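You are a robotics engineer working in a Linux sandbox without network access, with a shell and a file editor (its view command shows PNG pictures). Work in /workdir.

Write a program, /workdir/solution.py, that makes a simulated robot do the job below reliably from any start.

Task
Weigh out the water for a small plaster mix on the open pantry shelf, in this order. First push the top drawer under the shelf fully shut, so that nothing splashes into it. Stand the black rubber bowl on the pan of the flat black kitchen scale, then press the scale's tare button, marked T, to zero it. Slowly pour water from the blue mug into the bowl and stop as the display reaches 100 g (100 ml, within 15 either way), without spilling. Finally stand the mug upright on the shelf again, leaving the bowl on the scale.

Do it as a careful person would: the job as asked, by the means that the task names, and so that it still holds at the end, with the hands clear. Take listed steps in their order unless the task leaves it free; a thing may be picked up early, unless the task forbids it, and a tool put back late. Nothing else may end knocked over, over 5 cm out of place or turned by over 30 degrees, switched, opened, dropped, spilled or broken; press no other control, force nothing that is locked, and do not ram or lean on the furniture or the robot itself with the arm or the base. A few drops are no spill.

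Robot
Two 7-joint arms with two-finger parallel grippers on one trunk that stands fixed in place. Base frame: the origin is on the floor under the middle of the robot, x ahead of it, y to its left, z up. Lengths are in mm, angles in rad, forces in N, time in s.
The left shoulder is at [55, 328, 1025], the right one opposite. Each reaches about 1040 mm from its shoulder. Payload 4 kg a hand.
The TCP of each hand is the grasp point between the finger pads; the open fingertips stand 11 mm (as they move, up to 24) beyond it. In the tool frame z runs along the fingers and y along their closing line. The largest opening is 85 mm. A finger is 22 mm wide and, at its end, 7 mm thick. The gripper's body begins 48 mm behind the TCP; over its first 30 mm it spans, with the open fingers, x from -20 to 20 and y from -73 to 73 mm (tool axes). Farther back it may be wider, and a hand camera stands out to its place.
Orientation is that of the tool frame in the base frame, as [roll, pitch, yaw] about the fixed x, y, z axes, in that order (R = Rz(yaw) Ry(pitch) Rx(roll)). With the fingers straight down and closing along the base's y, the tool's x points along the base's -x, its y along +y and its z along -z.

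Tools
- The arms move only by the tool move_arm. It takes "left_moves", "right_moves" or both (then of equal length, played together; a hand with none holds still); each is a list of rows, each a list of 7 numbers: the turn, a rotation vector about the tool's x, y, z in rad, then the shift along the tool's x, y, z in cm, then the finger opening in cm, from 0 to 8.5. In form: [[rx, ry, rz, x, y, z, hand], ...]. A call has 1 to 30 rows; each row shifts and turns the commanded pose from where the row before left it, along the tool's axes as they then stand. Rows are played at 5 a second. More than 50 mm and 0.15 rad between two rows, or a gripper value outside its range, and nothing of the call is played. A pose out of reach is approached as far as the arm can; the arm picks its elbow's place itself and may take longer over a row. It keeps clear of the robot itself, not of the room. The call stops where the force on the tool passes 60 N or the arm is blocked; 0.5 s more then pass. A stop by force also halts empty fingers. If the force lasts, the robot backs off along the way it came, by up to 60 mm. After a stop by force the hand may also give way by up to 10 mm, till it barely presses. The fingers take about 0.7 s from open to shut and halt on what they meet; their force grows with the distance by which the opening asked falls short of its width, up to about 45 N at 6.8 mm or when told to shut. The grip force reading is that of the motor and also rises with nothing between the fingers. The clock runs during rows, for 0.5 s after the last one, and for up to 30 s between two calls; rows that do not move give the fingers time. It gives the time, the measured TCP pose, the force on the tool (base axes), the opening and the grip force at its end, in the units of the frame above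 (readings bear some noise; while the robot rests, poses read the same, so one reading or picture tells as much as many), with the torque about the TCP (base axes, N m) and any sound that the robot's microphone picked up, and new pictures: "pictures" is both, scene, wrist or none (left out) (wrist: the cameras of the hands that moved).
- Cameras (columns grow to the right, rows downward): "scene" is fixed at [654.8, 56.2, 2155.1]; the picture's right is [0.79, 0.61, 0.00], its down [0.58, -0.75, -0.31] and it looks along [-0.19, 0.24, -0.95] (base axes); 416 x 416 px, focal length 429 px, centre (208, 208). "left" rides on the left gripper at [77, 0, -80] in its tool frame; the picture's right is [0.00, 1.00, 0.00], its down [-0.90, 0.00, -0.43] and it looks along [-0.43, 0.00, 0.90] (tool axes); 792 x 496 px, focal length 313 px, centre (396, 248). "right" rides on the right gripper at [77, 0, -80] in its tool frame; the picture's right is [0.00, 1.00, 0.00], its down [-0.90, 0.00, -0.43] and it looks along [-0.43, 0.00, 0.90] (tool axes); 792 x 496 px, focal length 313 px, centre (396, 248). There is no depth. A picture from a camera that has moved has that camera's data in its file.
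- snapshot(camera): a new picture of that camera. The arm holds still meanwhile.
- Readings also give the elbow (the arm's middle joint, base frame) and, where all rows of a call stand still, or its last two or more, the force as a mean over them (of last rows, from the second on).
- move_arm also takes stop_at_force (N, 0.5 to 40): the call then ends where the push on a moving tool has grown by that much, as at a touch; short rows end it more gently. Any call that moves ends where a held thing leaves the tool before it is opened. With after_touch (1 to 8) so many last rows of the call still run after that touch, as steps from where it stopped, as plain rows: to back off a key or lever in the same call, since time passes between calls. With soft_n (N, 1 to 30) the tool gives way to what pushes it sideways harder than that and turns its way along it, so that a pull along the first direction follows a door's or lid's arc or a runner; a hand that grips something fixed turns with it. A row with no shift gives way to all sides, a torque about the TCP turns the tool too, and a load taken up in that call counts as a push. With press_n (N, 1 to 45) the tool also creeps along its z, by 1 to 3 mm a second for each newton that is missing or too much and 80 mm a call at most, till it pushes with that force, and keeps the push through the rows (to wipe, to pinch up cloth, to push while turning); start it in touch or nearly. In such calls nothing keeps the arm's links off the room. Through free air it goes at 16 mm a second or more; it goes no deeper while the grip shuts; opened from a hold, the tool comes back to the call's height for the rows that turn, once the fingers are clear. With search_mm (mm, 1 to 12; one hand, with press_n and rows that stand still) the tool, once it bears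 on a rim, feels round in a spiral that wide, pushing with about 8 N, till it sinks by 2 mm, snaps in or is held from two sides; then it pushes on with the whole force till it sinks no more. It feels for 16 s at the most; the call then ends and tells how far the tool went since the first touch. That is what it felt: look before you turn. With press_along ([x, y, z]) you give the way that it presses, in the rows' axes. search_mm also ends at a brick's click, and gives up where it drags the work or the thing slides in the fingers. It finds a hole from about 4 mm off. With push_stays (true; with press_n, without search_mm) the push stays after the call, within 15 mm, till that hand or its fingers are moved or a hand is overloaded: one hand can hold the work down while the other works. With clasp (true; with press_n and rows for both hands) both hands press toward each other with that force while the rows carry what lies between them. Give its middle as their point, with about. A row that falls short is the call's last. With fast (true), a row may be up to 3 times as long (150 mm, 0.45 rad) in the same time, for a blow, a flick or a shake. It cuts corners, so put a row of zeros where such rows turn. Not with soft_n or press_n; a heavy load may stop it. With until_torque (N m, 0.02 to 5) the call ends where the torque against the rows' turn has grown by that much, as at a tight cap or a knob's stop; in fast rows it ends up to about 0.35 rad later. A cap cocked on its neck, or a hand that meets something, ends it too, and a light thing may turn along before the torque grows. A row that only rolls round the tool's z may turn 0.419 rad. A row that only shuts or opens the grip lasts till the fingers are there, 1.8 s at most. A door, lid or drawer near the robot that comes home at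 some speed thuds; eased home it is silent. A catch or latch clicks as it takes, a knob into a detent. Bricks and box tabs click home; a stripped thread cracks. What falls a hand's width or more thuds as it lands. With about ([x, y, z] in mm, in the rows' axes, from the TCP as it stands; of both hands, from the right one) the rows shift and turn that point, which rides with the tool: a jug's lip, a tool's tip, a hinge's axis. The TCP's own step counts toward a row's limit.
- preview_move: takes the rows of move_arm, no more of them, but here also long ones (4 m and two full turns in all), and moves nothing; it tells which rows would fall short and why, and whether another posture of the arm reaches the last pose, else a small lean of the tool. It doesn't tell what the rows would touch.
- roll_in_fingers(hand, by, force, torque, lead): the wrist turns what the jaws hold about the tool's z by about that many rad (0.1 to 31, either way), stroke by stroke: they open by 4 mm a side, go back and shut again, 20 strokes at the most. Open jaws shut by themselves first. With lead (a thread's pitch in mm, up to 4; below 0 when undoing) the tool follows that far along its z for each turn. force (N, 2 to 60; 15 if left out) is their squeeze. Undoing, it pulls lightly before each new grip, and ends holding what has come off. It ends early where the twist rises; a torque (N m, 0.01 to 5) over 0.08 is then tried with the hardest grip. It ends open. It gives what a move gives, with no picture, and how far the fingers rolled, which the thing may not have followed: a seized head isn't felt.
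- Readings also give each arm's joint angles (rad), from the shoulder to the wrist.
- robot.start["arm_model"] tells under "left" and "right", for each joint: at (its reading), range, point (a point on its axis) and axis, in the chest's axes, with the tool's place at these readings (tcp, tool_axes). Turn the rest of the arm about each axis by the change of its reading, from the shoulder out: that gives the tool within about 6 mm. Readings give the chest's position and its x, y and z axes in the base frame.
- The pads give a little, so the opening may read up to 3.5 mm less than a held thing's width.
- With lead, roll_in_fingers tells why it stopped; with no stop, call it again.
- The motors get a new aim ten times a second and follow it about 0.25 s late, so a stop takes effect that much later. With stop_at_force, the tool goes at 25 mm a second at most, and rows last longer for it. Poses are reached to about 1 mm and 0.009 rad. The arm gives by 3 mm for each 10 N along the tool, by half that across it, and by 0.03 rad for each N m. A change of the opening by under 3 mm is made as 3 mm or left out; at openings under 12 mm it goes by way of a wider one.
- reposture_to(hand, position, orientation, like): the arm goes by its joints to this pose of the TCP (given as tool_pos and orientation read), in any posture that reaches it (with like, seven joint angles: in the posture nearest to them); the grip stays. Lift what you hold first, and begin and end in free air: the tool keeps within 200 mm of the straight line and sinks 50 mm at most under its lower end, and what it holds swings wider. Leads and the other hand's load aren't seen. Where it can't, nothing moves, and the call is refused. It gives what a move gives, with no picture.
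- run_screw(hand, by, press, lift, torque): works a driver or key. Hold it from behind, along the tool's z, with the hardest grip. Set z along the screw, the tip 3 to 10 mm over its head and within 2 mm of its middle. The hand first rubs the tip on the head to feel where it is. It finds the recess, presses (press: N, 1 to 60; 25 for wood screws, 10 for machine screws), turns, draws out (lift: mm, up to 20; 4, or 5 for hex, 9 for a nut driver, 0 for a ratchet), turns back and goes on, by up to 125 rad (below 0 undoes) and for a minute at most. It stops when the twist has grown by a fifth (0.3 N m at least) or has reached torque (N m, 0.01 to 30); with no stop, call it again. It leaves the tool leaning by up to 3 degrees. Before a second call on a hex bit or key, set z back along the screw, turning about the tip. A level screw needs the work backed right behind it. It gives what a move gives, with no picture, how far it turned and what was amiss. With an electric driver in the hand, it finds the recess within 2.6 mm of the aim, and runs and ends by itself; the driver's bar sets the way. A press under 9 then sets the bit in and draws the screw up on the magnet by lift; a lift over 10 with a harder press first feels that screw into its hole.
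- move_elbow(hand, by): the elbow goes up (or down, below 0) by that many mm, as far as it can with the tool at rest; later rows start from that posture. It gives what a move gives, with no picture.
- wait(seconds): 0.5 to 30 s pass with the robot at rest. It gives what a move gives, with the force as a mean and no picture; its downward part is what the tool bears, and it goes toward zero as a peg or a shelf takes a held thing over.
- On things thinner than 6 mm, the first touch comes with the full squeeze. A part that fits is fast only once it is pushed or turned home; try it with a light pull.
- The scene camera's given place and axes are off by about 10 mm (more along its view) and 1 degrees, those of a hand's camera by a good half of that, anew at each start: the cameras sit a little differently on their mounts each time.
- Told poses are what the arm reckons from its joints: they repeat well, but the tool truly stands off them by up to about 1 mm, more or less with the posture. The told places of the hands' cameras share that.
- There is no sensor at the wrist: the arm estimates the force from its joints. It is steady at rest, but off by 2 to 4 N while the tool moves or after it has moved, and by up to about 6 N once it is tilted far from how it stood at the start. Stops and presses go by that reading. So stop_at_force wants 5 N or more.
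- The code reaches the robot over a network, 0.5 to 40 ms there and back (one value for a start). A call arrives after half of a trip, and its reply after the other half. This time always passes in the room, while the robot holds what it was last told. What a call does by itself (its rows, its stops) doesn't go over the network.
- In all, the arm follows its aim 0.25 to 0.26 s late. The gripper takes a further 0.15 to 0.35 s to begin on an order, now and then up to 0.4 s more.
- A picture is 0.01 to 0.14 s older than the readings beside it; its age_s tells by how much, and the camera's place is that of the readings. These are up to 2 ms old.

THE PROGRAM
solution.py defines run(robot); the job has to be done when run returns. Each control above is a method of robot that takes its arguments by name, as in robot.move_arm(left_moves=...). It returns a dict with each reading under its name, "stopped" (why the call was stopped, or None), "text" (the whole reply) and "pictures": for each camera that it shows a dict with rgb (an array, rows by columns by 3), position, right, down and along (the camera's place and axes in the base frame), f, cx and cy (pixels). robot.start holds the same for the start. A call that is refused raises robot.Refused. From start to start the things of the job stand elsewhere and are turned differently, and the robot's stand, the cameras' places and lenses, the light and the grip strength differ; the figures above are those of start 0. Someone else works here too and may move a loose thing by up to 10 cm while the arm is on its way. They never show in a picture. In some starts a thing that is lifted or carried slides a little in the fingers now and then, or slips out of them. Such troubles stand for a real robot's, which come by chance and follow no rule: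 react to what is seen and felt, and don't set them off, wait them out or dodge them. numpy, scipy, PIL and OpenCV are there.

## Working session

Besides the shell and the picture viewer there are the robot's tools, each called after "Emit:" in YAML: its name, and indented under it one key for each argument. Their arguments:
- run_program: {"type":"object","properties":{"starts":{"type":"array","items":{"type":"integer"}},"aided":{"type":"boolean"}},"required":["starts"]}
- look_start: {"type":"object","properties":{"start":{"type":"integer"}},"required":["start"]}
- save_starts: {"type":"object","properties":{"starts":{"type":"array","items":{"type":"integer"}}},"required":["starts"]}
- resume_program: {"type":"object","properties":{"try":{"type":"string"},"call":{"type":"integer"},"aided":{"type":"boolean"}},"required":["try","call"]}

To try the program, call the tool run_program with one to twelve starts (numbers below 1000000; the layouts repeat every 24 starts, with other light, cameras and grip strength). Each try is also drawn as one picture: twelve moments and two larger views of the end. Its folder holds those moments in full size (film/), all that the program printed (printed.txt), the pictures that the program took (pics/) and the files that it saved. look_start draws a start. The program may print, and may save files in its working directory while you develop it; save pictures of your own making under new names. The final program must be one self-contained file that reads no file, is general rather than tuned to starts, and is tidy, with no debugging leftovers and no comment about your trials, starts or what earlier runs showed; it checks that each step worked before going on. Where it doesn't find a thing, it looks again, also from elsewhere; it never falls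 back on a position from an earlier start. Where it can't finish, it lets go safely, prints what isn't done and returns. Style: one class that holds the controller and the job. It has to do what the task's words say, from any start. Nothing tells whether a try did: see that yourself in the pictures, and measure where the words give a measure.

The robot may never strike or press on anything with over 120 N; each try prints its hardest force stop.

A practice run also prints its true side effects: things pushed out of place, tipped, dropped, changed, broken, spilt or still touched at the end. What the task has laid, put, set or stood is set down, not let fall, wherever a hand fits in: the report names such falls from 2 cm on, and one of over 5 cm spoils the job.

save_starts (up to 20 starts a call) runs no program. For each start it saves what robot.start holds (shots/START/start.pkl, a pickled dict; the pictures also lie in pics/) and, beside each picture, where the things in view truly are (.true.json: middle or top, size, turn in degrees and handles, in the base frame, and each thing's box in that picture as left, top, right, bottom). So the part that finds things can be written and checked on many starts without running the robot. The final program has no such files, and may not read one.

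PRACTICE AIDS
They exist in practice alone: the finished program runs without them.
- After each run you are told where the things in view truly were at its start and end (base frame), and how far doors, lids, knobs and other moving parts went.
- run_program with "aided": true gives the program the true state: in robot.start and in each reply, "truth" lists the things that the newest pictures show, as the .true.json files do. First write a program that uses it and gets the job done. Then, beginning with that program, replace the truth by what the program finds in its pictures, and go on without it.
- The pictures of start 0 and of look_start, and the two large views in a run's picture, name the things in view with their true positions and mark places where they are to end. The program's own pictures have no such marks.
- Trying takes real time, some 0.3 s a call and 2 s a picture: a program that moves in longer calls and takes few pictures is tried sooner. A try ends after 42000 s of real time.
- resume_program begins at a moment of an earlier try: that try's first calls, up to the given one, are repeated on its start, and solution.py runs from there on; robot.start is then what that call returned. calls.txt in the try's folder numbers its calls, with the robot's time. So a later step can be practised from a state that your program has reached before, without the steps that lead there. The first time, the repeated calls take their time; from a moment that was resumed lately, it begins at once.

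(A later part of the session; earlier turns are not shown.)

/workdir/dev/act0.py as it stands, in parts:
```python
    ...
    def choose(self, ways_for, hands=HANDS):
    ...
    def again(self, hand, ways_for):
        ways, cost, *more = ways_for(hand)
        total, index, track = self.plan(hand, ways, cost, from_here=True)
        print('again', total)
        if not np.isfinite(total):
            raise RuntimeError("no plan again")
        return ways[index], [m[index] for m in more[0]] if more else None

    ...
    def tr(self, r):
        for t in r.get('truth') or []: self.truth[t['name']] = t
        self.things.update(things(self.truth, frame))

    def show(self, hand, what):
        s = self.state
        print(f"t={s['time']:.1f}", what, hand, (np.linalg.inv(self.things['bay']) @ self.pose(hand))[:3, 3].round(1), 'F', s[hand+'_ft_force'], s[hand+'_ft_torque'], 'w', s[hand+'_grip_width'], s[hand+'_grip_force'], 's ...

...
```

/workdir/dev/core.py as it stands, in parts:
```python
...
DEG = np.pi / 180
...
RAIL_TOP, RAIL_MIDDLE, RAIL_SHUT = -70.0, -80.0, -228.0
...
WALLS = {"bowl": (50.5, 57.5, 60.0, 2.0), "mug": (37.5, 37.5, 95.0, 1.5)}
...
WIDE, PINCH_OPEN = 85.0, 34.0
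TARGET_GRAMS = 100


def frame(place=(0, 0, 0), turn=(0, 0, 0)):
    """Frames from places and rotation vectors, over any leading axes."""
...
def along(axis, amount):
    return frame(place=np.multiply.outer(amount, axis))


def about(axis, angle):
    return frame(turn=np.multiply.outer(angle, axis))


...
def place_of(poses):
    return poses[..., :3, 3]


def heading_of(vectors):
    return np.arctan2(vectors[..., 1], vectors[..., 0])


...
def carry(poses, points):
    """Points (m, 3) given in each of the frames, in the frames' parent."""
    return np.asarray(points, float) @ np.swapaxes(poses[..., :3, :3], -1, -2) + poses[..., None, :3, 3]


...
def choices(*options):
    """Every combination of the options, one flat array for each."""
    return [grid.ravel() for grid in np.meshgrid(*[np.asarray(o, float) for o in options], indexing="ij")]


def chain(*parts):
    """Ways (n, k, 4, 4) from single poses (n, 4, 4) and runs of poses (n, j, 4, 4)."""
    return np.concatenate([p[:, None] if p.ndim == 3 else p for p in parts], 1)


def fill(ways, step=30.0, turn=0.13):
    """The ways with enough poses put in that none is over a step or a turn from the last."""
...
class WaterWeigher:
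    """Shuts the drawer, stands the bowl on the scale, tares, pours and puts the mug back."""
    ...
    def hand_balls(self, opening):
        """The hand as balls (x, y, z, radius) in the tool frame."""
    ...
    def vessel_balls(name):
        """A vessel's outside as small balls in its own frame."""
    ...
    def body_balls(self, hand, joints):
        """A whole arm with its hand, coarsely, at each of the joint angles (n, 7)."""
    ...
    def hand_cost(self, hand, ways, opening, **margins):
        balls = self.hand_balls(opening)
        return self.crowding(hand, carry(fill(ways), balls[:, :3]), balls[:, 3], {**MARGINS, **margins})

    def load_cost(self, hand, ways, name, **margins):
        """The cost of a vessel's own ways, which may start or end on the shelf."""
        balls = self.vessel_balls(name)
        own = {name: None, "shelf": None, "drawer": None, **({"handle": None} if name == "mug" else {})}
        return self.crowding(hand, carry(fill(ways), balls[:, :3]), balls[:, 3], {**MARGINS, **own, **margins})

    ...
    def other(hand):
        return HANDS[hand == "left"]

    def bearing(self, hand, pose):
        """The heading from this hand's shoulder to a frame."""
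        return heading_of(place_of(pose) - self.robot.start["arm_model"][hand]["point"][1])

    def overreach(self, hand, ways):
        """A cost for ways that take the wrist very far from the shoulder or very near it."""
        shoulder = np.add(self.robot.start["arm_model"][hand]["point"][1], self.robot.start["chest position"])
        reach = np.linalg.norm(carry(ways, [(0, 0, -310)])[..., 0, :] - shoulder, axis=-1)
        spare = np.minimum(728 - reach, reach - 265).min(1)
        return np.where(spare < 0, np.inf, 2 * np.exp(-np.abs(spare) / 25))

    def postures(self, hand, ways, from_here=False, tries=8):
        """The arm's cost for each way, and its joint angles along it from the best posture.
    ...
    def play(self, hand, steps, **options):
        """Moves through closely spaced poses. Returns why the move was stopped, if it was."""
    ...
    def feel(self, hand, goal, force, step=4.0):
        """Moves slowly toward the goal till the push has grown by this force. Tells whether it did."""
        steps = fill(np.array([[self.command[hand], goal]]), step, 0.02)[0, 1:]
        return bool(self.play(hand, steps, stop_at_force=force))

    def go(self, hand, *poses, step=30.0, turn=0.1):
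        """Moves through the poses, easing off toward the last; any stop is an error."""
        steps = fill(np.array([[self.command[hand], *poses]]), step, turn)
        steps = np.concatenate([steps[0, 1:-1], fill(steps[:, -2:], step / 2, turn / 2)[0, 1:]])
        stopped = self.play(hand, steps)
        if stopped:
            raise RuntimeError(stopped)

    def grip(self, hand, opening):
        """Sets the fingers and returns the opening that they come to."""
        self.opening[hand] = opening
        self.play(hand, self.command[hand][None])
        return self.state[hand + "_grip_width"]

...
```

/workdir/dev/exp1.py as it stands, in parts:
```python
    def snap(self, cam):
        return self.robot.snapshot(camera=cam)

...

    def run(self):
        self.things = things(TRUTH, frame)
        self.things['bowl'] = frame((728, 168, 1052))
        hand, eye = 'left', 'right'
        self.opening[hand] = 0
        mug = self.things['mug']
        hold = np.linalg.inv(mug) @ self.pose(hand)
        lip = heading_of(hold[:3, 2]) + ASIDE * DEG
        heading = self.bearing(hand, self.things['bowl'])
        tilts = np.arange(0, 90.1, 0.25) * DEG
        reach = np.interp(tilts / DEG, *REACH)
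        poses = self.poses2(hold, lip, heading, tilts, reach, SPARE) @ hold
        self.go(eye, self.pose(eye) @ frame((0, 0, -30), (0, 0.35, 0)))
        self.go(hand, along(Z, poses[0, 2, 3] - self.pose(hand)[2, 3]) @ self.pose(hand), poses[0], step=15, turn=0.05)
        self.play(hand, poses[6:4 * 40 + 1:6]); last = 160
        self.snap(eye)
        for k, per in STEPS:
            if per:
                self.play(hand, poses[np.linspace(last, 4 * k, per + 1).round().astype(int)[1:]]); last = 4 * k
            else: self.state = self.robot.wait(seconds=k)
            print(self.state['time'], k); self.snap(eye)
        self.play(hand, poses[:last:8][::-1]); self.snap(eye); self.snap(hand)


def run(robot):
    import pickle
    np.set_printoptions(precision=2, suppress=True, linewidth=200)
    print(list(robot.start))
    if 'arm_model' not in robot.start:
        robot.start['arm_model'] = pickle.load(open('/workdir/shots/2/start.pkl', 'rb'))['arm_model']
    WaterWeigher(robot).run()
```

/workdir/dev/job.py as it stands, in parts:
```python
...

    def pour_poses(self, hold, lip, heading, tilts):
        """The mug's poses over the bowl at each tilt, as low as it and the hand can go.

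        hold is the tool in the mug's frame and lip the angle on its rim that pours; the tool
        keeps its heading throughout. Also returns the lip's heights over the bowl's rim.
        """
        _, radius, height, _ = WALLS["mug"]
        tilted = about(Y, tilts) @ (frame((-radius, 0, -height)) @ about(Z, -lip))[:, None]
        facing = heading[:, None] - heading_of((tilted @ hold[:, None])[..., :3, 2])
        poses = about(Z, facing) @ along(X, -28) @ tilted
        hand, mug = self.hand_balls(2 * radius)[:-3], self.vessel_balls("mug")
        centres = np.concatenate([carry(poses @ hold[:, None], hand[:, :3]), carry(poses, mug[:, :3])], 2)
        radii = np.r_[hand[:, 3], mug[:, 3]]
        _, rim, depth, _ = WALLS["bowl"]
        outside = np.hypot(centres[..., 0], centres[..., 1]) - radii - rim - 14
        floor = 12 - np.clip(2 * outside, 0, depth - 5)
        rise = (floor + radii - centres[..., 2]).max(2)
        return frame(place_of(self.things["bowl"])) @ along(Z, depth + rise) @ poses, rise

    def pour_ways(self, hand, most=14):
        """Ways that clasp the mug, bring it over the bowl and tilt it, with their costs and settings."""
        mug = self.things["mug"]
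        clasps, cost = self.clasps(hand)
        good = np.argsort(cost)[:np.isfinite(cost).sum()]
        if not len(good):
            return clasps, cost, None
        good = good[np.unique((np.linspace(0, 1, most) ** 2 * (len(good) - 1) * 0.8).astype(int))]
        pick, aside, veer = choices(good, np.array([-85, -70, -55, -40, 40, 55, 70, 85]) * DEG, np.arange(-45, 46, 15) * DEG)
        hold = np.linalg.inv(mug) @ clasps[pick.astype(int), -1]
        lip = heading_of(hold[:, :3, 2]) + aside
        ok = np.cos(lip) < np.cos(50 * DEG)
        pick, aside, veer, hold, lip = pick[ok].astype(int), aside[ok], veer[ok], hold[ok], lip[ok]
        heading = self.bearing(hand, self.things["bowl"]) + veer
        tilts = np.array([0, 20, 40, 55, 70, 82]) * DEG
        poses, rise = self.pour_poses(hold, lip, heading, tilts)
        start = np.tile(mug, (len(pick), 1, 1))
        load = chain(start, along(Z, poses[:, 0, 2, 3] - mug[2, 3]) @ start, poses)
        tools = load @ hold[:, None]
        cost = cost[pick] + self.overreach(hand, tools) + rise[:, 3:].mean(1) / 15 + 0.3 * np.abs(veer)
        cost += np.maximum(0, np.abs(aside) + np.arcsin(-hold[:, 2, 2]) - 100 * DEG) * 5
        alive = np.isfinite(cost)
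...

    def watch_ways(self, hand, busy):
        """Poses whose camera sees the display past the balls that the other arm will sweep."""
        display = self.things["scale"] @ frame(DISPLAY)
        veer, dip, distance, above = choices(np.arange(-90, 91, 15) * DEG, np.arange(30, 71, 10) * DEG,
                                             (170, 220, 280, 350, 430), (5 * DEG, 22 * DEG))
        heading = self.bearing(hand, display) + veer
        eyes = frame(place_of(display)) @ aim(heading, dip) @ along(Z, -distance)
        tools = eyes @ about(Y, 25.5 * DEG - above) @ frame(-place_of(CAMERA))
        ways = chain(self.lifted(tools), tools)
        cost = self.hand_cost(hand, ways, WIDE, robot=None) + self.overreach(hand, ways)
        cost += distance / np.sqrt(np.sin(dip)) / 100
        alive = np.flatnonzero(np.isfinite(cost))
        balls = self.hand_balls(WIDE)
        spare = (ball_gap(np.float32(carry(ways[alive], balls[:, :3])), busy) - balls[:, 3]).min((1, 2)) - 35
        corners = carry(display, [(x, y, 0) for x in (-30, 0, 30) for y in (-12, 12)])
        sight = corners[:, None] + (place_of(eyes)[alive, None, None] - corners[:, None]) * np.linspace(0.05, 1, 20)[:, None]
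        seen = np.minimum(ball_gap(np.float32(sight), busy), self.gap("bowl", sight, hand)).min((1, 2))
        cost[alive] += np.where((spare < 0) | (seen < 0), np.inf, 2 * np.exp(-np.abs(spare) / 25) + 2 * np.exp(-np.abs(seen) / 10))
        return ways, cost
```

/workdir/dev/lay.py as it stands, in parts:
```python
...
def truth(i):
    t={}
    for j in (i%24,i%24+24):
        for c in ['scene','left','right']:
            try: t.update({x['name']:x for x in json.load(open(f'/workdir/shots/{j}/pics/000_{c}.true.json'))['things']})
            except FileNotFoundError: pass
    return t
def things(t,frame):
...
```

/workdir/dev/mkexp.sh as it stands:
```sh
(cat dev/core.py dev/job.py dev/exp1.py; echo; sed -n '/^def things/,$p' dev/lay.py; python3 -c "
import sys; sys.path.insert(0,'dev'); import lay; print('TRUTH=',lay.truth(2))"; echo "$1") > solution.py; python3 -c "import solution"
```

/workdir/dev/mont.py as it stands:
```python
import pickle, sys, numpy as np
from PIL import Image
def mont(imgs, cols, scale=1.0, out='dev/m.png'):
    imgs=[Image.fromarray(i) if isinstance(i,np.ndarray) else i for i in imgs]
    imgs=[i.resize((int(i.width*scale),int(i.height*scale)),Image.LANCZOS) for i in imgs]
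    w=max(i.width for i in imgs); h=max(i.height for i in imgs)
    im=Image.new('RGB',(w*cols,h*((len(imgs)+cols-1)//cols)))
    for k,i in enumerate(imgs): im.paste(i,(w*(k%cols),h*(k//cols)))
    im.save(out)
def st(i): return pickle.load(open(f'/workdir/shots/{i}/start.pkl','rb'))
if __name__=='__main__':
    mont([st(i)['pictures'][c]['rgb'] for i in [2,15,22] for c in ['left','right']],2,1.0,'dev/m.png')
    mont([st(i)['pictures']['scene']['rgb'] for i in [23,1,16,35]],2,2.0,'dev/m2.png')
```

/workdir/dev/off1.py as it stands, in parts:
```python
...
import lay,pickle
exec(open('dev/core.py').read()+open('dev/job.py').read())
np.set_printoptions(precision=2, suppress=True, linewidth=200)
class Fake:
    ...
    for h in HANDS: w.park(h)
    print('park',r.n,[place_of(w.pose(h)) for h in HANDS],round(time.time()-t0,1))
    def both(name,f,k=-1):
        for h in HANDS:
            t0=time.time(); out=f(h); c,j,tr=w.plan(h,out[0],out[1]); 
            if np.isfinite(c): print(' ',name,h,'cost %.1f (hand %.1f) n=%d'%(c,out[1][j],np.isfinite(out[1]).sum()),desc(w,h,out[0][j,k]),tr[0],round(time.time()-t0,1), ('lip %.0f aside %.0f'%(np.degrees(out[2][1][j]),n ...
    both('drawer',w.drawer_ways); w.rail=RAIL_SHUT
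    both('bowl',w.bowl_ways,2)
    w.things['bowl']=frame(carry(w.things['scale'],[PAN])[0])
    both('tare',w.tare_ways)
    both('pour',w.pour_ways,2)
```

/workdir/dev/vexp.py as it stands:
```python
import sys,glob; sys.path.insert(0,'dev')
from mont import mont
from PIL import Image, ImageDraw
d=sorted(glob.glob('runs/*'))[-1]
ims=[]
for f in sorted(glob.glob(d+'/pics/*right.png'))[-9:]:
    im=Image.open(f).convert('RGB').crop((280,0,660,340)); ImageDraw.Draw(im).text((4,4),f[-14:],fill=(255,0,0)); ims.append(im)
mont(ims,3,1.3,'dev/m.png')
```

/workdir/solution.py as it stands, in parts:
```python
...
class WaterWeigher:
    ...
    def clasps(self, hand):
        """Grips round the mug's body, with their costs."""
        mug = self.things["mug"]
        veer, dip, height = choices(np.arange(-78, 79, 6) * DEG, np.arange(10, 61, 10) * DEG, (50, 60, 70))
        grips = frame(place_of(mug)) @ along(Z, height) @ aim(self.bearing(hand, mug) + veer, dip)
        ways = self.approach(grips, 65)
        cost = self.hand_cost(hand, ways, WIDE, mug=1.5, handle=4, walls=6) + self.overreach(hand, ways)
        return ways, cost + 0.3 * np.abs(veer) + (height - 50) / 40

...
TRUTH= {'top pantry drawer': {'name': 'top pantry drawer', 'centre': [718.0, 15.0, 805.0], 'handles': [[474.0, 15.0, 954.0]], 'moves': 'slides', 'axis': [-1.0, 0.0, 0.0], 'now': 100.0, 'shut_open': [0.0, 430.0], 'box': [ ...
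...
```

View /workdir/dev/m.png

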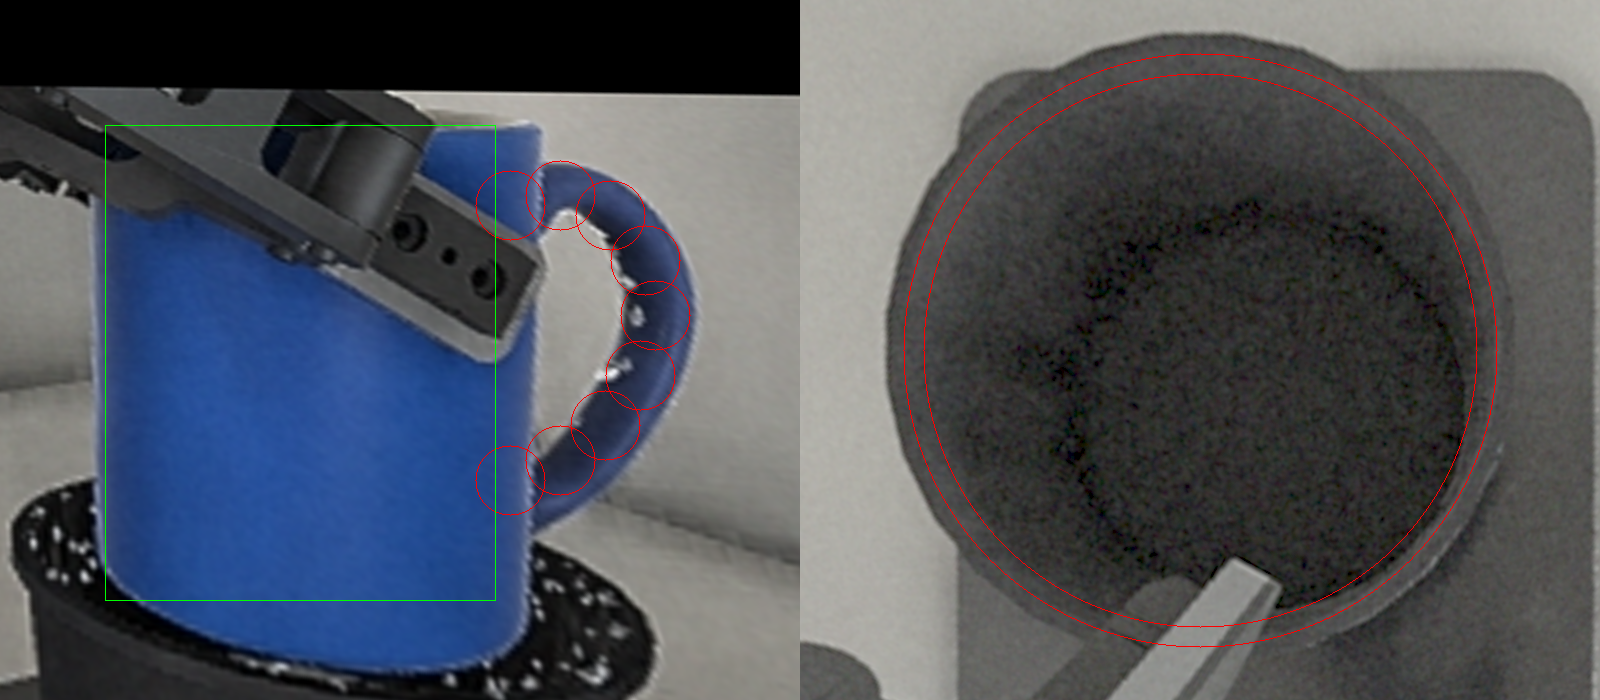

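```bash
cd /workdir && python3 - <<'EOF'
s=open('dev/job.py').read()
a=s.index('    def pour_poses('); b=s.index('    def watch_ways(')
s=s[:a]+'''    def pour_poses(self, hold, lip, heading, tilts):
        """The mug's poses over the bowl at each tilt, as low as it and the hand can go.

        hold is the tool in the mug's frame and lip the angle on its rim that pours; the tool
        keeps its heading throughout. Slow water clings to the mug's side, so that side stays
        over the bowl from lip to foot. Also returns the lip's heights over the bowl's rim.
        """
        _, radius, height, _ = WALLS["mug"]
        tilted = about(Y, tilts) @ (frame((-radius, 0, -height)) @ about(Z, -lip))[:, None]
        facing = heading[:, None] - heading_of((tilted @ hold[:, None])[..., :3, 2])
        poses = about(Z, facing) @ along(X, np.interp(tilts / DEG, *LIP_PAST_MIDDLE)) @ tilted
        hand, mug = self.hand_balls(2 * radius)[:-3], self.vessel_balls("mug")
        centres = np.concatenate([carry(poses @ hold[:, None], hand[:, :3]), carry(poses, mug[:, :3])], 2)
        radii = np.r_[hand[:, 3], mug[:, 3]]
        _, rim, depth, _ = WALLS["bowl"]
        outside = np.hypot(centres[..., 0], centres[..., 1]) - rim
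        floor = 9 - np.clip(np.abs(outside) - radii - 9, 0, np.where(outside > 0, depth - 5, 14))
        rise = (floor + radii - centres[..., 2]).max(2)
        return frame(place_of(self.things["bowl"])) @ along(Z, depth + rise) @ poses, rise

    def pour_ways(self, hand, most=16):
        """Ways that clasp the mug, bring it over the bowl and tilt it, with their costs and settings."""
        mug = self.things["mug"]
        clasps, cost = self.clasps(hand)
        good = np.argsort(cost)[:np.isfinite(cost).sum()]
        if not len(good):
            return clasps, cost, None
        good = good[np.unique((np.linspace(0, 1, most) ** 1.5 * (len(good) - 1) * 0.9).astype(int))]
        pick, aside, veer = choices(good, ASIDES, np.arange(-45, 46, 15) * DEG)
        hold = np.linalg.inv(mug) @ clasps[pick.astype(int), -1]
        lip = heading_of(hold[:, :3, 2]) + aside
        ok = np.cos(lip) < np.cos(55 * DEG)
        pick, aside, veer, hold, lip = pick[ok].astype(int), aside[ok], veer[ok], hold[ok], lip[ok]
        if not ok.any():
            return clasps, cost + np.inf, None
        heading = self.bearing(hand, self.things["bowl"]) + veer
        tilts = np.array([0, 20, 40, 55, 70, 80]) * DEG
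        poses, rise = self.pour_poses(hold, lip, heading, tilts)
        start = np.tile(mug, (len(pick), 1, 1))
        load = chain(start, along(Z, poses[:, 0, 2, 3] - mug[2, 3]) @ start, poses)
        tools = load @ hold[:, None]
        cost = cost[pick] + self.overreach(hand, tools) + rise[:, 3:].mean(1) / 15 + 0.3 * np.abs(veer)
        cost += np.maximum(0, np.abs(aside) - 30 * DEG) * 8
        alive = np.isfinite(cost)
        if alive.any():
            cost[alive] += self.hand_cost(hand, tools[alive, 1:], 78, mug=None, handle=None, bowl=4, walls=4) / 2
            cost[alive] += self.load_cost(hand, load[alive, 1:], "mug", bowl=2, walls=0) / 2
        return chain(clasps[pick], tools[:, 1:]), cost, (hold, lip, heading)

'''+s[b:]
open('dev/job.py','w').write(s)
s=open('dev/core.py').read()
s=s.replace("TARGET_GRAMS = 100\n","TARGET_GRAMS = 100\nLIP_PAST_MIDDLE = ((0, 30, 45, 54, 64, 90), (0, 15, 31, 33, 22, 10))\nASIDES = np.array([-60, -50, -40, -30, -15, 15, 30, 40, 50, 60]) * DEG\n")
open('dev/core.py','w').write(s)
s=open('dev/off1.py').read()
s=s.replace("    both('drawer',w.drawer_ways); w.rail=RAIL_SHUT\n    both('bowl',w.bowl_ways,2)\n","    w.rail=RAIL_SHUT\n").replace("    both('tare',w.tare_ways)\n","").replace("    print('park'","    0 and print('park'")
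open('dev/off2.py','w').write(s)
EOF
python3 dev/off2.py $(seq 0 23) | sed 's/\[[-0-9. ]*\] [0-9.]* lip/lip/; s/array//g' | cut -c1-150
```

```text
===== 0 {'bay': ([-0.,  0.]), 'bowl': ([444., -74.]), 'mug': ([-106., -199.]), 'scale': ([106., -86.])}
  pour left cost 6.7 (hand 5.9) n=980 veer -36 dip 60 z 70 lip -137 aside 30 veer -14 dip 45 z 147
===== 1 {'bay': ([0., 0.]), 'bowl': ([ 366., -196.]), 'mug': ([-224., -202.]), 'scale': ([ 90., -86.])}
  pour left cost 11.9 (hand 10.3) n=31 veer -6 dip 10 z 50 lip -70 aside -60 veer -2 dip 31 z 140
  pour right cost 11.5 (hand 10.5) n=43 veer -6 dip 10 z 60 lip 95 aside 60 veer 2 dip 31 z 143
===== 2 {'bay': ([0., 0.]), 'bowl': ([  35., -195.]), 'mug': ([-336., -178.]), 'scale': ([-139.,  -86.])}
  pour left cost 7.6 (hand 6.0) n=283 veer -24 dip 20 z 50 lip -73 aside -30 veer 12 dip 62 z 139
  pour right cost 10.7 (hand 9.5) n=115 veer 6 dip 10 z 60 lip 84 aside 50 veer 2 dip 41 z 143
===== 3 {'bay': ([0., 0.]), 'bowl': ([378., -14.]), 'mug': ([-399.,  -42.]), 'scale': ([  -3., -169.])}
  pour left cost 7.1 (hand 5.8) n=272 veer 0 dip 20 z 60 lip -61 aside -30 veer -2 dip 62 z 143
  pour right cost 13.6 (hand 10.4) n=105 veer 0 dip 10 z 60 lip 61 aside 50 veer 2 dip 41 z 143
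===== 4 {'bay': ([0., 0.]), 'bowl': ([372., -21.]), 'mug': ([-80., -94.]), 'scale': ([192., -86.])}
  pour left cost 16.0 (hand 12.9) n=12 veer 18 dip 40 z 70 lip 111 aside -60 veer -1 dip 35 z 147
  pour right cost 10.0 (hand 8.6) n=269 veer -12 dip 40 z 70 lip -127 aside 40 veer 1 dip 50 z 146
===== 5 {'bay': ([0., 0.]), 'bowl': ([ 74., -12.]), 'mug': ([-428.,  -17.]), 'scale': ([-122.,  -86.])}
  pour left cost 8.8 (hand 7.5) n=337 veer 0 dip 20 z 50 lip 90 aside 30 veer -12 dip 62 z 140
===== 6 {'bay': ([0., 0.]), 'bowl': ([232., -75.]), 'mug': ([-203.,  155.]), 'scale': ([-3., 44.])}
  pour left cost 12.1 (hand 10.9) n=55 veer -12 dip 20 z 50 lip 121 aside 60 veer 2 dip 34 z 139
===== 7 {'bay': ([0., 0.]), 'bowl': ([ 370., -193.]), 'mug': ([-410.,  -16.]), 'scale': ([ 31., -86.])}
  pour left cost 7.9 (hand 7.0) n=172 veer 0 dip 20 z 50 lip -59 aside -40 veer -3 dip 53 z 139
===== 8 {'bay': ([0., 0.]), 'bowl': ([330., 109.]), 'mug': ([-186.,   97.]), 'scale': ([141., -86.])}
  pour left cost 14.6 (hand 12.9) n=24 veer 6 dip 40 z 70 lip -81 aside 60 veer 1 dip 35 z 146
===== 9 {'bay': ([0., 0.]), 'bowl': ([ 376., -175.]), 'mug': ([ 10., -34.]), 'scale': ([191., -86.])}
  pour right cost 9.8 (hand 8.5) n=368 veer 0 dip 40 z 70 lip -127 aside 40 veer 1 dip 50 z 146
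===== 10 {'bay': ([0., 0.]), 'bowl': ([ 310., -182.]), 'mug': ([-407.,   20.]), 'scale': ([-3., 15.])}
===== 11 {'bay': ([0., 0.]), 'bowl': ([320., -24.]), 'mug': ([-324., -154.]), 'scale': ([133., -86.])}
  pour left cost 15.2 (hand 12.7) n=4 veer -6 dip 40 z 70 lip -113 aside 60 veer 1 dip 35 z 147
===== 12 {'bay': ([0., 0.]), 'bowl': ([245., -67.]), 'mug': ([-428.,   72.]), 'scale': ([-165.,  -86.])}
  pour left cost 11.3 (hand 9.6) n=105 veer 30 dip 20 z 60 lip -117 aside -40 veer -2 dip 53 z 143
===== 13 {'bay': ([0., 0.]), 'bowl': ([ 266., -141.]), 'mug': ([-288., -112.]), 'scale': ([  -3., -179.])}
  pour left cost 6.4 (hand 5.8) n=498 veer -36 dip 20 z 50 lip 74 aside 30 veer -12 dip 62 z 139
  pour right cost 14.0 (hand 9.6) n=36 veer -24 dip 20 z 50 lip 131 aside 30 veer -43 dip 62 z 140
===== 14 {'bay': ([0., 0.]), 'bowl': ([151., -18.]), 'mug': ([-220.,   52.]), 'scale': ([-71., -86.])}
  pour left cost 8.6 (hand 7.5) n=215 veer -6 dip 10 z 70 lip -58 aside -40 veer -1 dip 50 z 146
===== 15 {'bay': ([0., 0.]), 'bowl': ([220., 155.]), 'mug': ([-193.,  103.]), 'scale': ([-3., 97.])}
  pour right cost 11.7 (hand 10.4) n=166 veer -24 dip 40 z 70 lip -109 aside 50 veer 1 dip 43 z 146
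===== 16 {'bay': ([0., 0.]), 'bowl': ([393., -43.]), 'mug': ([-48.,  -6.]), 'scale': ([183., -86.])}
  pour right cost 9.3 (hand 7.9) n=125 veer 18 dip 20 z 60 lip -106 aside -30 veer 13 dip 62 z 143
===== 17 {'bay': ([0., 0.]), 'bowl': ([ 382., -194.]), 'mug': ([-405., -139.]), 'scale': ([  -3., -133.])}
  pour left cost 8.5 (hand 7.3) n=279 veer 54 dip 20 z 60 lip -74 aside -40 veer -2 dip 53 z 143
  pour right cost 7.6 (hand 6.0) n=312 veer 6 dip 20 z 50 lip -67 aside -30 veer 12 dip 62 z 140
===== 18 {'bay': ([0., 0.]), 'bowl': ([177., -75.]), 'mug': ([-445.,    7.]), 'scale': ([-92., -86.])}
  pour left cost 12.0 (hand 10.9) n=203 veer 36 dip 40 z 70 lip 110 aside -50 veer -1 dip 43 z 146
===== 19 {'bay': ([0., 0.]), 'bowl': ([ 317., -140.]), 'mug': ([-180.,   14.]), 'scale': ([112., -86.])}
  pour left cost 11.6 (hand 10.5) n=52 veer -24 dip 20 z 60 lip 131 aside 50 veer 2 dip 43 z 143
===== 20 {'bay': ([0., 0.]), 'bowl': ([338., -31.]), 'mug': ([-380.,   51.]), 'scale': ([-60., -86.])}
  pour left cost 13.2 (hand 10.6) n=43 veer 42 dip 20 z 50 lip -141 aside -40 veer 27 dip 53 z 139
===== 21 {'bay': ([0., 0.]), 'bowl': ([ 117., -152.]), 'mug': ([-383.,   38.]), 'scale': ([-185.,  -86.])}
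  pour left cost 11.7 (hand 10.3) n=120 veer -6 dip 40 z 70 lip -110 aside 50 veer 1 dip 43 z 146
===== 22 {'bay': ([0., 0.]), 'bowl': ([ 204., -102.]), 'mug': ([-343., -186.]), 'scale': ([  -3., -179.])}
  pour left cost 8.1 (hand 6.0) n=298 veer 30 dip 20 z 50 lip -59 aside -30 veer 12 dip 62 z 139
  pour right cost 6.6 (hand 5.4) n=280 veer -24 dip 20 z 50 lip -60 aside -30 veer -3 dip 62 z 139
===== 23 {'bay': ([-0.,  0.]), 'bowl': ([ 369., -168.]), 'mug': ([-241.,   72.]), 'scale': ([105., -85.])}
  pour left cost 6.4 (hand 5.6) n=567 veer -24 dip 60 z 60 lip 78 aside 30 veer 1 dip 45 z 142
```

```bash
cd /workdir && python3 - <<'EOF'
s=open('dev/act0.py').read()
a=s.index('    def run(self):')
s=s[:a]+'''    def run(self):
        self.truth = dict(TRUTH)
        self.tr(self.robot.start); self.rail = RAIL_SHUT
        self.snap('scene')
        hand, way = self.choose(self.pour_ways)
        eye = self.other(hand); self.snap(hand)
        way, (hold, lip, heading) = self.again(hand, self.pour_ways)
        self.go(hand, way[0], way[1])
        track = self.postures(hand, way[None, 2:], from_here=True)[1][0]
        busy = self.body_balls(hand, track[::3])
        loads = fill(way[None, 4:])[0, ::2] @ np.linalg.inv(hold)
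        busy = np.vstack([busy, np.column_stack([carry(loads, [(0, 0, 25), (0, 0, 70), (55, 0, 55)]).reshape(-1, 3), np.tile([48, 48, 30], len(loads))])])
        _, watch = self.choose(lambda h: self.watch_ways(h, busy), [eye])
        self.go(eye, watch[1]); self.go(eye, self.command[eye] @ frame((0, 0, -30), (0, 0.35, 0)))
        for attempt in range(4):
            self.snap(hand)
            way, (hold, lip, heading) = self.again(hand, self.pour_ways)
            self.go(hand, way[1])
            self.feel(hand, way[2], 10, step=8)
            self.grip(hand, 0); self.show(hand, 'clasp')
            try:
                self.go(hand, way[3], step=5); self.show(hand, 'lift')
                self.go(hand, way[4], step=12, turn=0.05); self.show(hand, 'over')
                break
            except RuntimeError as e:
                self.show(hand, 'slip'); self.grip(hand, WIDE); self.go(hand, way[0]); self.snap(hand); print(self.truth['mug'])
        print('HOLD', hold.round(5).tolist(), lip, heading, np.degrees(lip - heading_of(hold[:3, 2])))
        self.snap(hand); print(self.truth['mug'])
        tilts = np.arange(0, 90.1, 0.25) * DEG
        poses = self.pour_poses(hold[None], lip[None], heading[None], tilts)[0][0] @ hold
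        self.play(hand, poses[6:4 * 40 + 1:6]); last = 160
        for k, per in STEPS:
            if per:
                self.play(hand, poses[np.linspace(last, 4 * k, per + 1).round().astype(int)[1:]]); last = 4 * k
            else: self.state = self.robot.wait(seconds=k)
            print(self.state['time'], k); self.snap(eye)
        self.play(hand, poses[:last:8][::-1]); self.snap(eye); self.robot.wait(seconds=2); self.snap(eye)


def run(robot):
    np.set_printoptions(precision=2, suppress=True, linewidth=200)
    WaterWeigher(robot).run()
'''
open('dev/exp1.py','w').write(s)
EOF
bash dev/mkexp.sh "STEPS=[(46,8),(49,4),(52,4),(55,4),(59,5),(63,5),(2,0)]"
```

```text
(no output)
```

Emit:
resume_program:
  try: "007_start2"
  call: 78
  aided: true

```text
start 2: the program ran to its end; ended at 180 s after 40 calls; force stops 0; side effects: mug is still touched; picture: runs/010_start2/film.png
truly, at the start (base frame, mm): top pantry drawer middle [718.0, 15.0, 805.0], slid to 100.0 (shut 0.0, open 430.0); rubber bowl middle [601.0, -8.0, 1064.0], turned -163.0 degrees; kitchen scale pan top [728.0, 166.0, 1052.0], turned -90.0 degrees; kitchen scale tare button middle [624.0, 111.0, 1053.0], slid to -0.0 (shut 0.0, open 2.0); mug middle [635.0, 371.0, 1081.0], turned 23.0 degrees; pantry shelf top [796.0, 29.0, 1034.0], turned -90.0 degrees; kitchen scale middle [710.0, 166.0, 1043.0], turned -90.0 degrees
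truly, at the end (base frame, mm): top pantry drawer middle [818.0, 15.0, 805.0], slid to -0.0 (shut 0.0, open 430.0); rubber bowl middle [728.0, 168.0, 1082.0], turned -160.0 degrees; kitchen scale pan top [728.0, 166.0, 1052.0], turned -90.0 degrees; kitchen scale tare button middle [624.0, 111.0, 1053.0], slid to -0.0 (shut 0.0, open 2.0); mug middle [717.0, 203.0, 1167.0], turned 32.0 degrees; pantry shelf top [796.0, 29.0, 1034.0], turned -90.0 degrees; kitchen scale middle [710.0, 166.0, 1043.0], turned -90.0 degrees
truly, parts that move: top pantry drawer slides from 0 (shut) to 430 (open) mm: 100 at the start, -0 to 100 on the way, -0 at the end; kitchen scale tare button slides from 0 (shut) to 2 (open) mm: -0 at the start, -0 to 2 on the way, -0 at the end
again 6.863415779427674
again 6.86207298538177
t=143.2 clasp left [-336.1 -178.7   50.9] F [1.0, -0.4, -2.0] [-0.17, -0.28, 0.37] w 78.1 30.1 stop None []
t=147.5 lift left [-336.5 -179.1  136.8] F [1.1, -0.9, -6.6] [0.1, -0.19, -0.01] w 78.1 30.0 stop None []
t=151.4 over left [-166.7  -95.3  137.6] F [0.1, -1.2, -7.6] [-0.11, -0.16, 0.18] w 78.1 29.9 stop None []
HOLD [[0.24889, -0.6859, 0.68381, 0.0], [-0.23459, -0.7277, -0.64453, 0.0], [0.93969, 0.0, -0.34202, 50.0], [0.0, 0.0, 0.0, 1.0]] -1.2794337513494134 -0.23662270783811756 -29.999999999999996
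{'name': 'mug', 'centre': [718.0, 203.0, 1168.0], 'size': [116.0, 78.0, 95.0], 'yaw': 29.0, 'tilt': 0, 'foot_top_z': [1120.0, 1215.0], 'handles': [[764.0, 229.0, 1176.0]]}
160.0 46
161.3 49
162.7 52
164.0 55
165.5 59
167.1 63
169.6 2
```

```bash
cd /workdir && python3 dev/vexp.py
```

```text
(no output)
```

```bash
cd /workdir; ls runs; python3 dev/vexp.py; tail -28 runs/010_start2/calls.txt | tr '\n' ';'
```

```text
003_start2
004_start2
005_start2
006_start2
007_start2
008_start2
009_start2
010_start2
91 136.8 s move_arm;92 136.8 s snapshot;93 138.4 s move_arm;94 141.6 s move_arm;95 143.2 s move_arm;96 147.5 s move_arm;97 151.4 s move_arm;98 151.4 s snapshot;99 157.9 s move_arm;100 160.0 s move_arm;101 160.0 s snapshot;102 161.3 s move_arm;103 161.3 s snapshot;104 162.7 s move_arm;105 162.7 s snapshot;106 164.0 s move_arm;107 164.0 s snapshot;108 165.5 s move_arm;109 165.5 s snapshot;110 167.1 s move_arm;111 167.1 s snapshot;112 169.6 s wait;113 169.6 s snapshot;114 176.1 s move_arm;115 177.0 s move_arm;116 177.1 s snapshot;117 179.6 s wait;118 179.6 s snapshot;
```

View /workdir/dev/m.png

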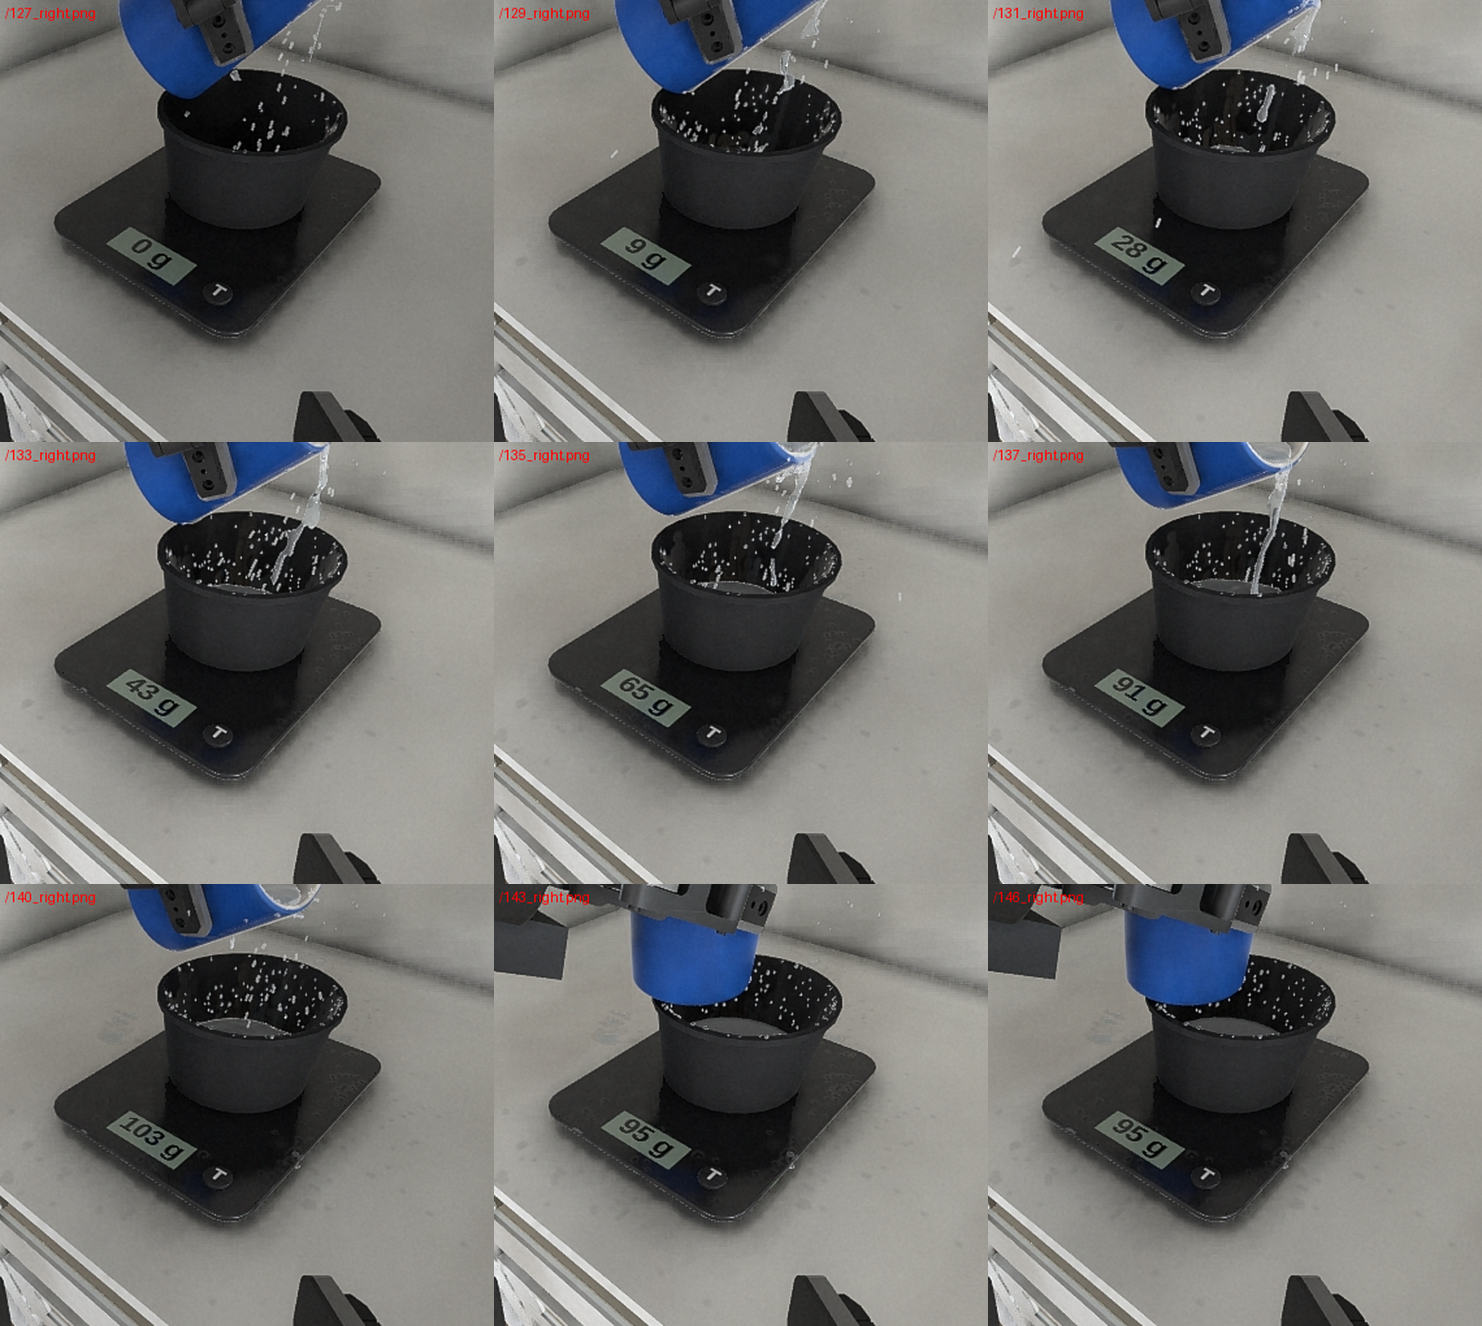

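```bash
cd /workdir && bash dev/mkexp.sh "ASIDES=np.array([-60,60])*DEG; STEPS=[(46,8),(49,4),(52,4),(55,4),(59,5),(63,5),(65,5)]" && sed -i 's/np.arange(10, 61, 10) \* DEG, (50, 60, 70))/np.arange(40, 41, 10) * DEG, (50, 60, 70))/' solution.py
```

```text
(no output)
```

Emit:
resume_program:
  try: "007_start2"
  call: 78
  aided: true

```text
start 2: the program ran to its end; ended at 173 s after 39 calls; force stops 0; side effects: mug is still touched; picture: runs/011_start2/film.png
truly, at the start (base frame, mm): top pantry drawer middle [718.0, 15.0, 805.0], slid to 100.0 (shut 0.0, open 430.0); rubber bowl middle [601.0, -8.0, 1064.0], turned -163.0 degrees; kitchen scale pan top [728.0, 166.0, 1052.0], turned -90.0 degrees; kitchen scale tare button middle [624.0, 111.0, 1053.0], slid to -0.0 (shut 0.0, open 2.0); mug middle [635.0, 371.0, 1081.0], turned 23.0 degrees; pantry shelf top [796.0, 29.0, 1034.0], turned -90.0 degrees; kitchen scale middle [710.0, 166.0, 1043.0], turned -90.0 degrees
truly, at the end (base frame, mm): top pantry drawer middle [818.0, 15.0, 805.0], slid to -0.0 (shut 0.0, open 430.0); rubber bowl middle [728.0, 168.0, 1082.0], turned -160.0 degrees; kitchen scale pan top [728.0, 166.0, 1052.0], turned -90.0 degrees; kitchen scale tare button middle [624.0, 111.0, 1053.0], slid to -0.0 (shut 0.0, open 2.0); mug middle [737.0, 200.0, 1164.0], turned -14.0 degrees; pantry shelf top [796.0, 29.0, 1034.0], turned -90.0 degrees; kitchen scale middle [710.0, 166.0, 1043.0], turned -90.0 degrees
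truly, parts that move: top pantry drawer slides from 0 (shut) to 430 (open) mm: 100 at the start, -0 to 100 on the way, -0 at the end; kitchen scale tare button slides from 0 (shut) to 2 (open) mm: -0 at the start, -0 to -0 on the way, -0 at the end
again 10.428365116488473
again 10.346218532330909
t=136.9 clasp left [-336.6 -179.4   70.5] F [-1.0, -1.6, -0.3] [0.08, -0.18, 0.13] w 78.1 29.1 stop None []
t=142.0 lift left [-335.9 -178.9  156.8] F [0.4, -0.1, -6.7] [0.09, -0.1, 0.04] w 78.1 29.3 stop None []
t=145.9 over left [-176.1  -78.9  156.1] F [1.3, -0.3, -5.9] [-0.03, 0.06, 0.06] w 77.3 27.3 stop None []
HOLD [[0.64063, 0.08183, 0.76348, 0.0], [0.0526, -0.99665, 0.06269, 0.0], [0.76604, 0.0, -0.64279, 70.0], [0.0, 0.0, 0.0, 1.0]] -0.9652744859904342 -0.23662270783811756 -59.99999999999999
{'name': 'mug', 'centre': [736.0, 199.0, 1164.0], 'size': [116.0, 78.0, 95.0], 'yaw': -14.0, 'tilt': 2, 'foot_top_z': [1115.0, 1214.0], 'handles': [[789.0, 186.0, 1170.0]]}
153.8 46
155.1 49
156.4 52
157.8 55
159.4 59
161.1 63
162.8 65
```

```bash
cd /workdir && python3 dev/vexp.py
```

```text
(no output)
```

View /workdir/dev/m.png

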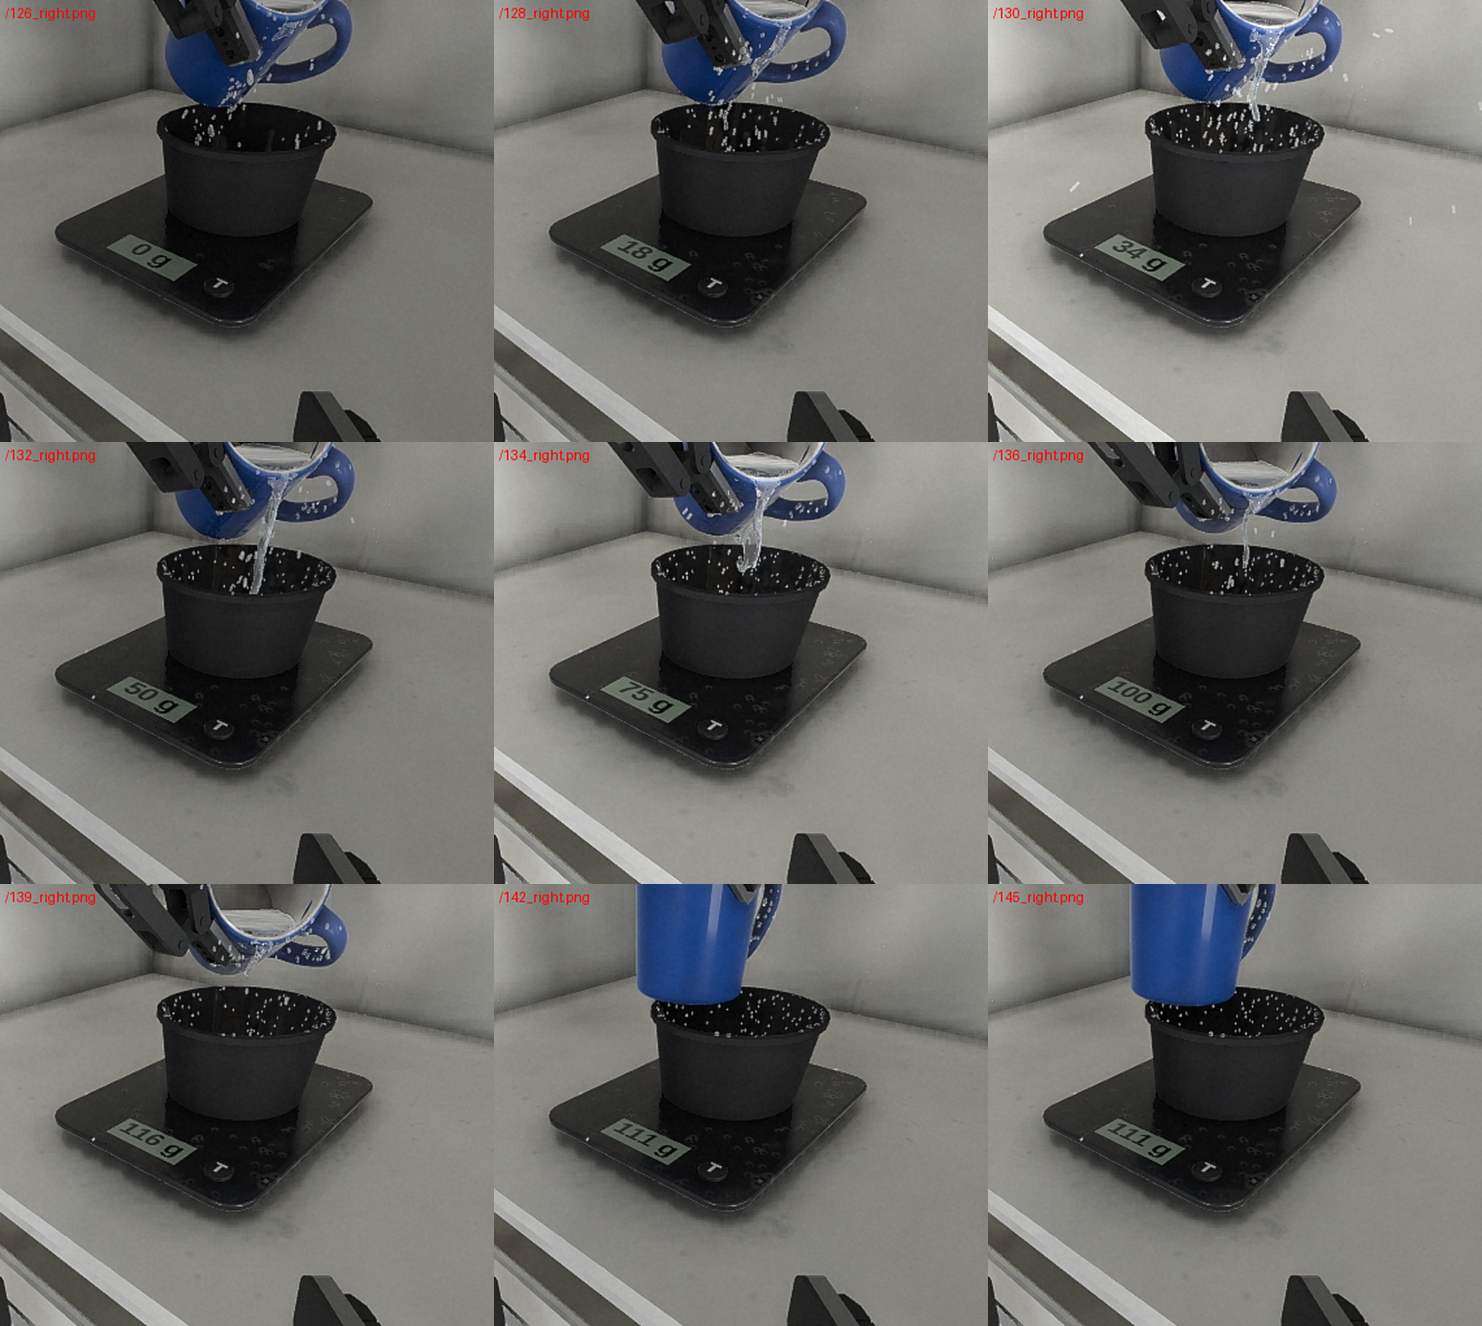

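```bash
cd /workdir && for r in 007 011; do ls -l --time-style=full-iso runs/${r}_start2/pics/*.png | awk '{print substr($7,1,8), $9}' | sed 's#runs/.*/##' | tr '\n' ' '; echo; done; cat runs/011_start2/pics/126_right.json; nproc; uptime
```

```text
00:00:00 000_left.png 00:00:00 000_right.png 00:00:00 000_scene.png 00:00:00 016_scene.png 00:00:00 017_left.png 00:00:00 018_right.png 00:00:00 027_right.png 00:00:00 034_right.png 00:00:00 036_right.png 00:00:00 039_right.png 00:00:00 041_right.png 00:00:00 049_scene.png 00:00:00 055_left.png 00:00:00 057_left.png 00:00:00 061_left.png 00:00:00 063_left.png 00:00:00 066_left.png 00:00:00 067_scene.png 00:00:00 069_left.png 00:00:00 073_left.png 00:00:00 078_scene.png 00:00:00 085_left.png 00:00:00 088_left.png 00:00:00 093_left.png 00:00:00 096_scene.png 00:00:00 102_left.png 00:00:00 104_left.png 00:00:00 111_right.png 00:00:00 115_left.png 00:00:00 117_left.png 00:00:00 120_left.png 00:00:00 122_right.png 00:00:00 124_right.png 00:00:00 126_right.png 00:00:00 129_right.png 00:00:00 131_right.png 00:00:00 133_right.png 00:00:00 135_right.png 00:00:00 137_right.png 00:00:00 139_right.png 00:00:00 141_right.png 00:00:00 144_right.png 00:00:00 145_left.png 00:00:00 147_right.png 00:00:00 149_right.png 00:00:00 151_right.png 00:00:00 153_right.png 00:00:00 155_right.png 00:00:00 156_left.png 00:00:00 158_right.png 00:00:00 160_right.png 00:00:00 163_right.png 00:00:00 166_left.png 00:00:00 171_left.png 00:00:00 179_scene.png 
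00:00:00 099_scene.png 00:00:00 100_scene.png 00:00:00 104_left.png 00:00:00 114_left.png 00:00:00 122_left.png 00:00:00 126_right.png 00:00:00 128_right.png 00:00:00 130_right.png 00:00:00 132_right.png 00:00:00 134_right.png 00:00:00 136_right.png 00:00:00 139_right.png 00:00:00 142_right.png 00:00:00 145_right.png 
{"position": [452.6, 13.6, 1198.9], "right": [0.6609, -0.7504, -0.0002], "down": [-0.5007, -0.4408, -0.745], "along": [0.5589, 0.4926, -0.6671], "f": 313.4, "cx": 396.0, "cy": 248.0, "age_s": 0.015}2
 07:13:52 up  4:12,  0 users,  load average: 0.01, 0.01, 0.00
```

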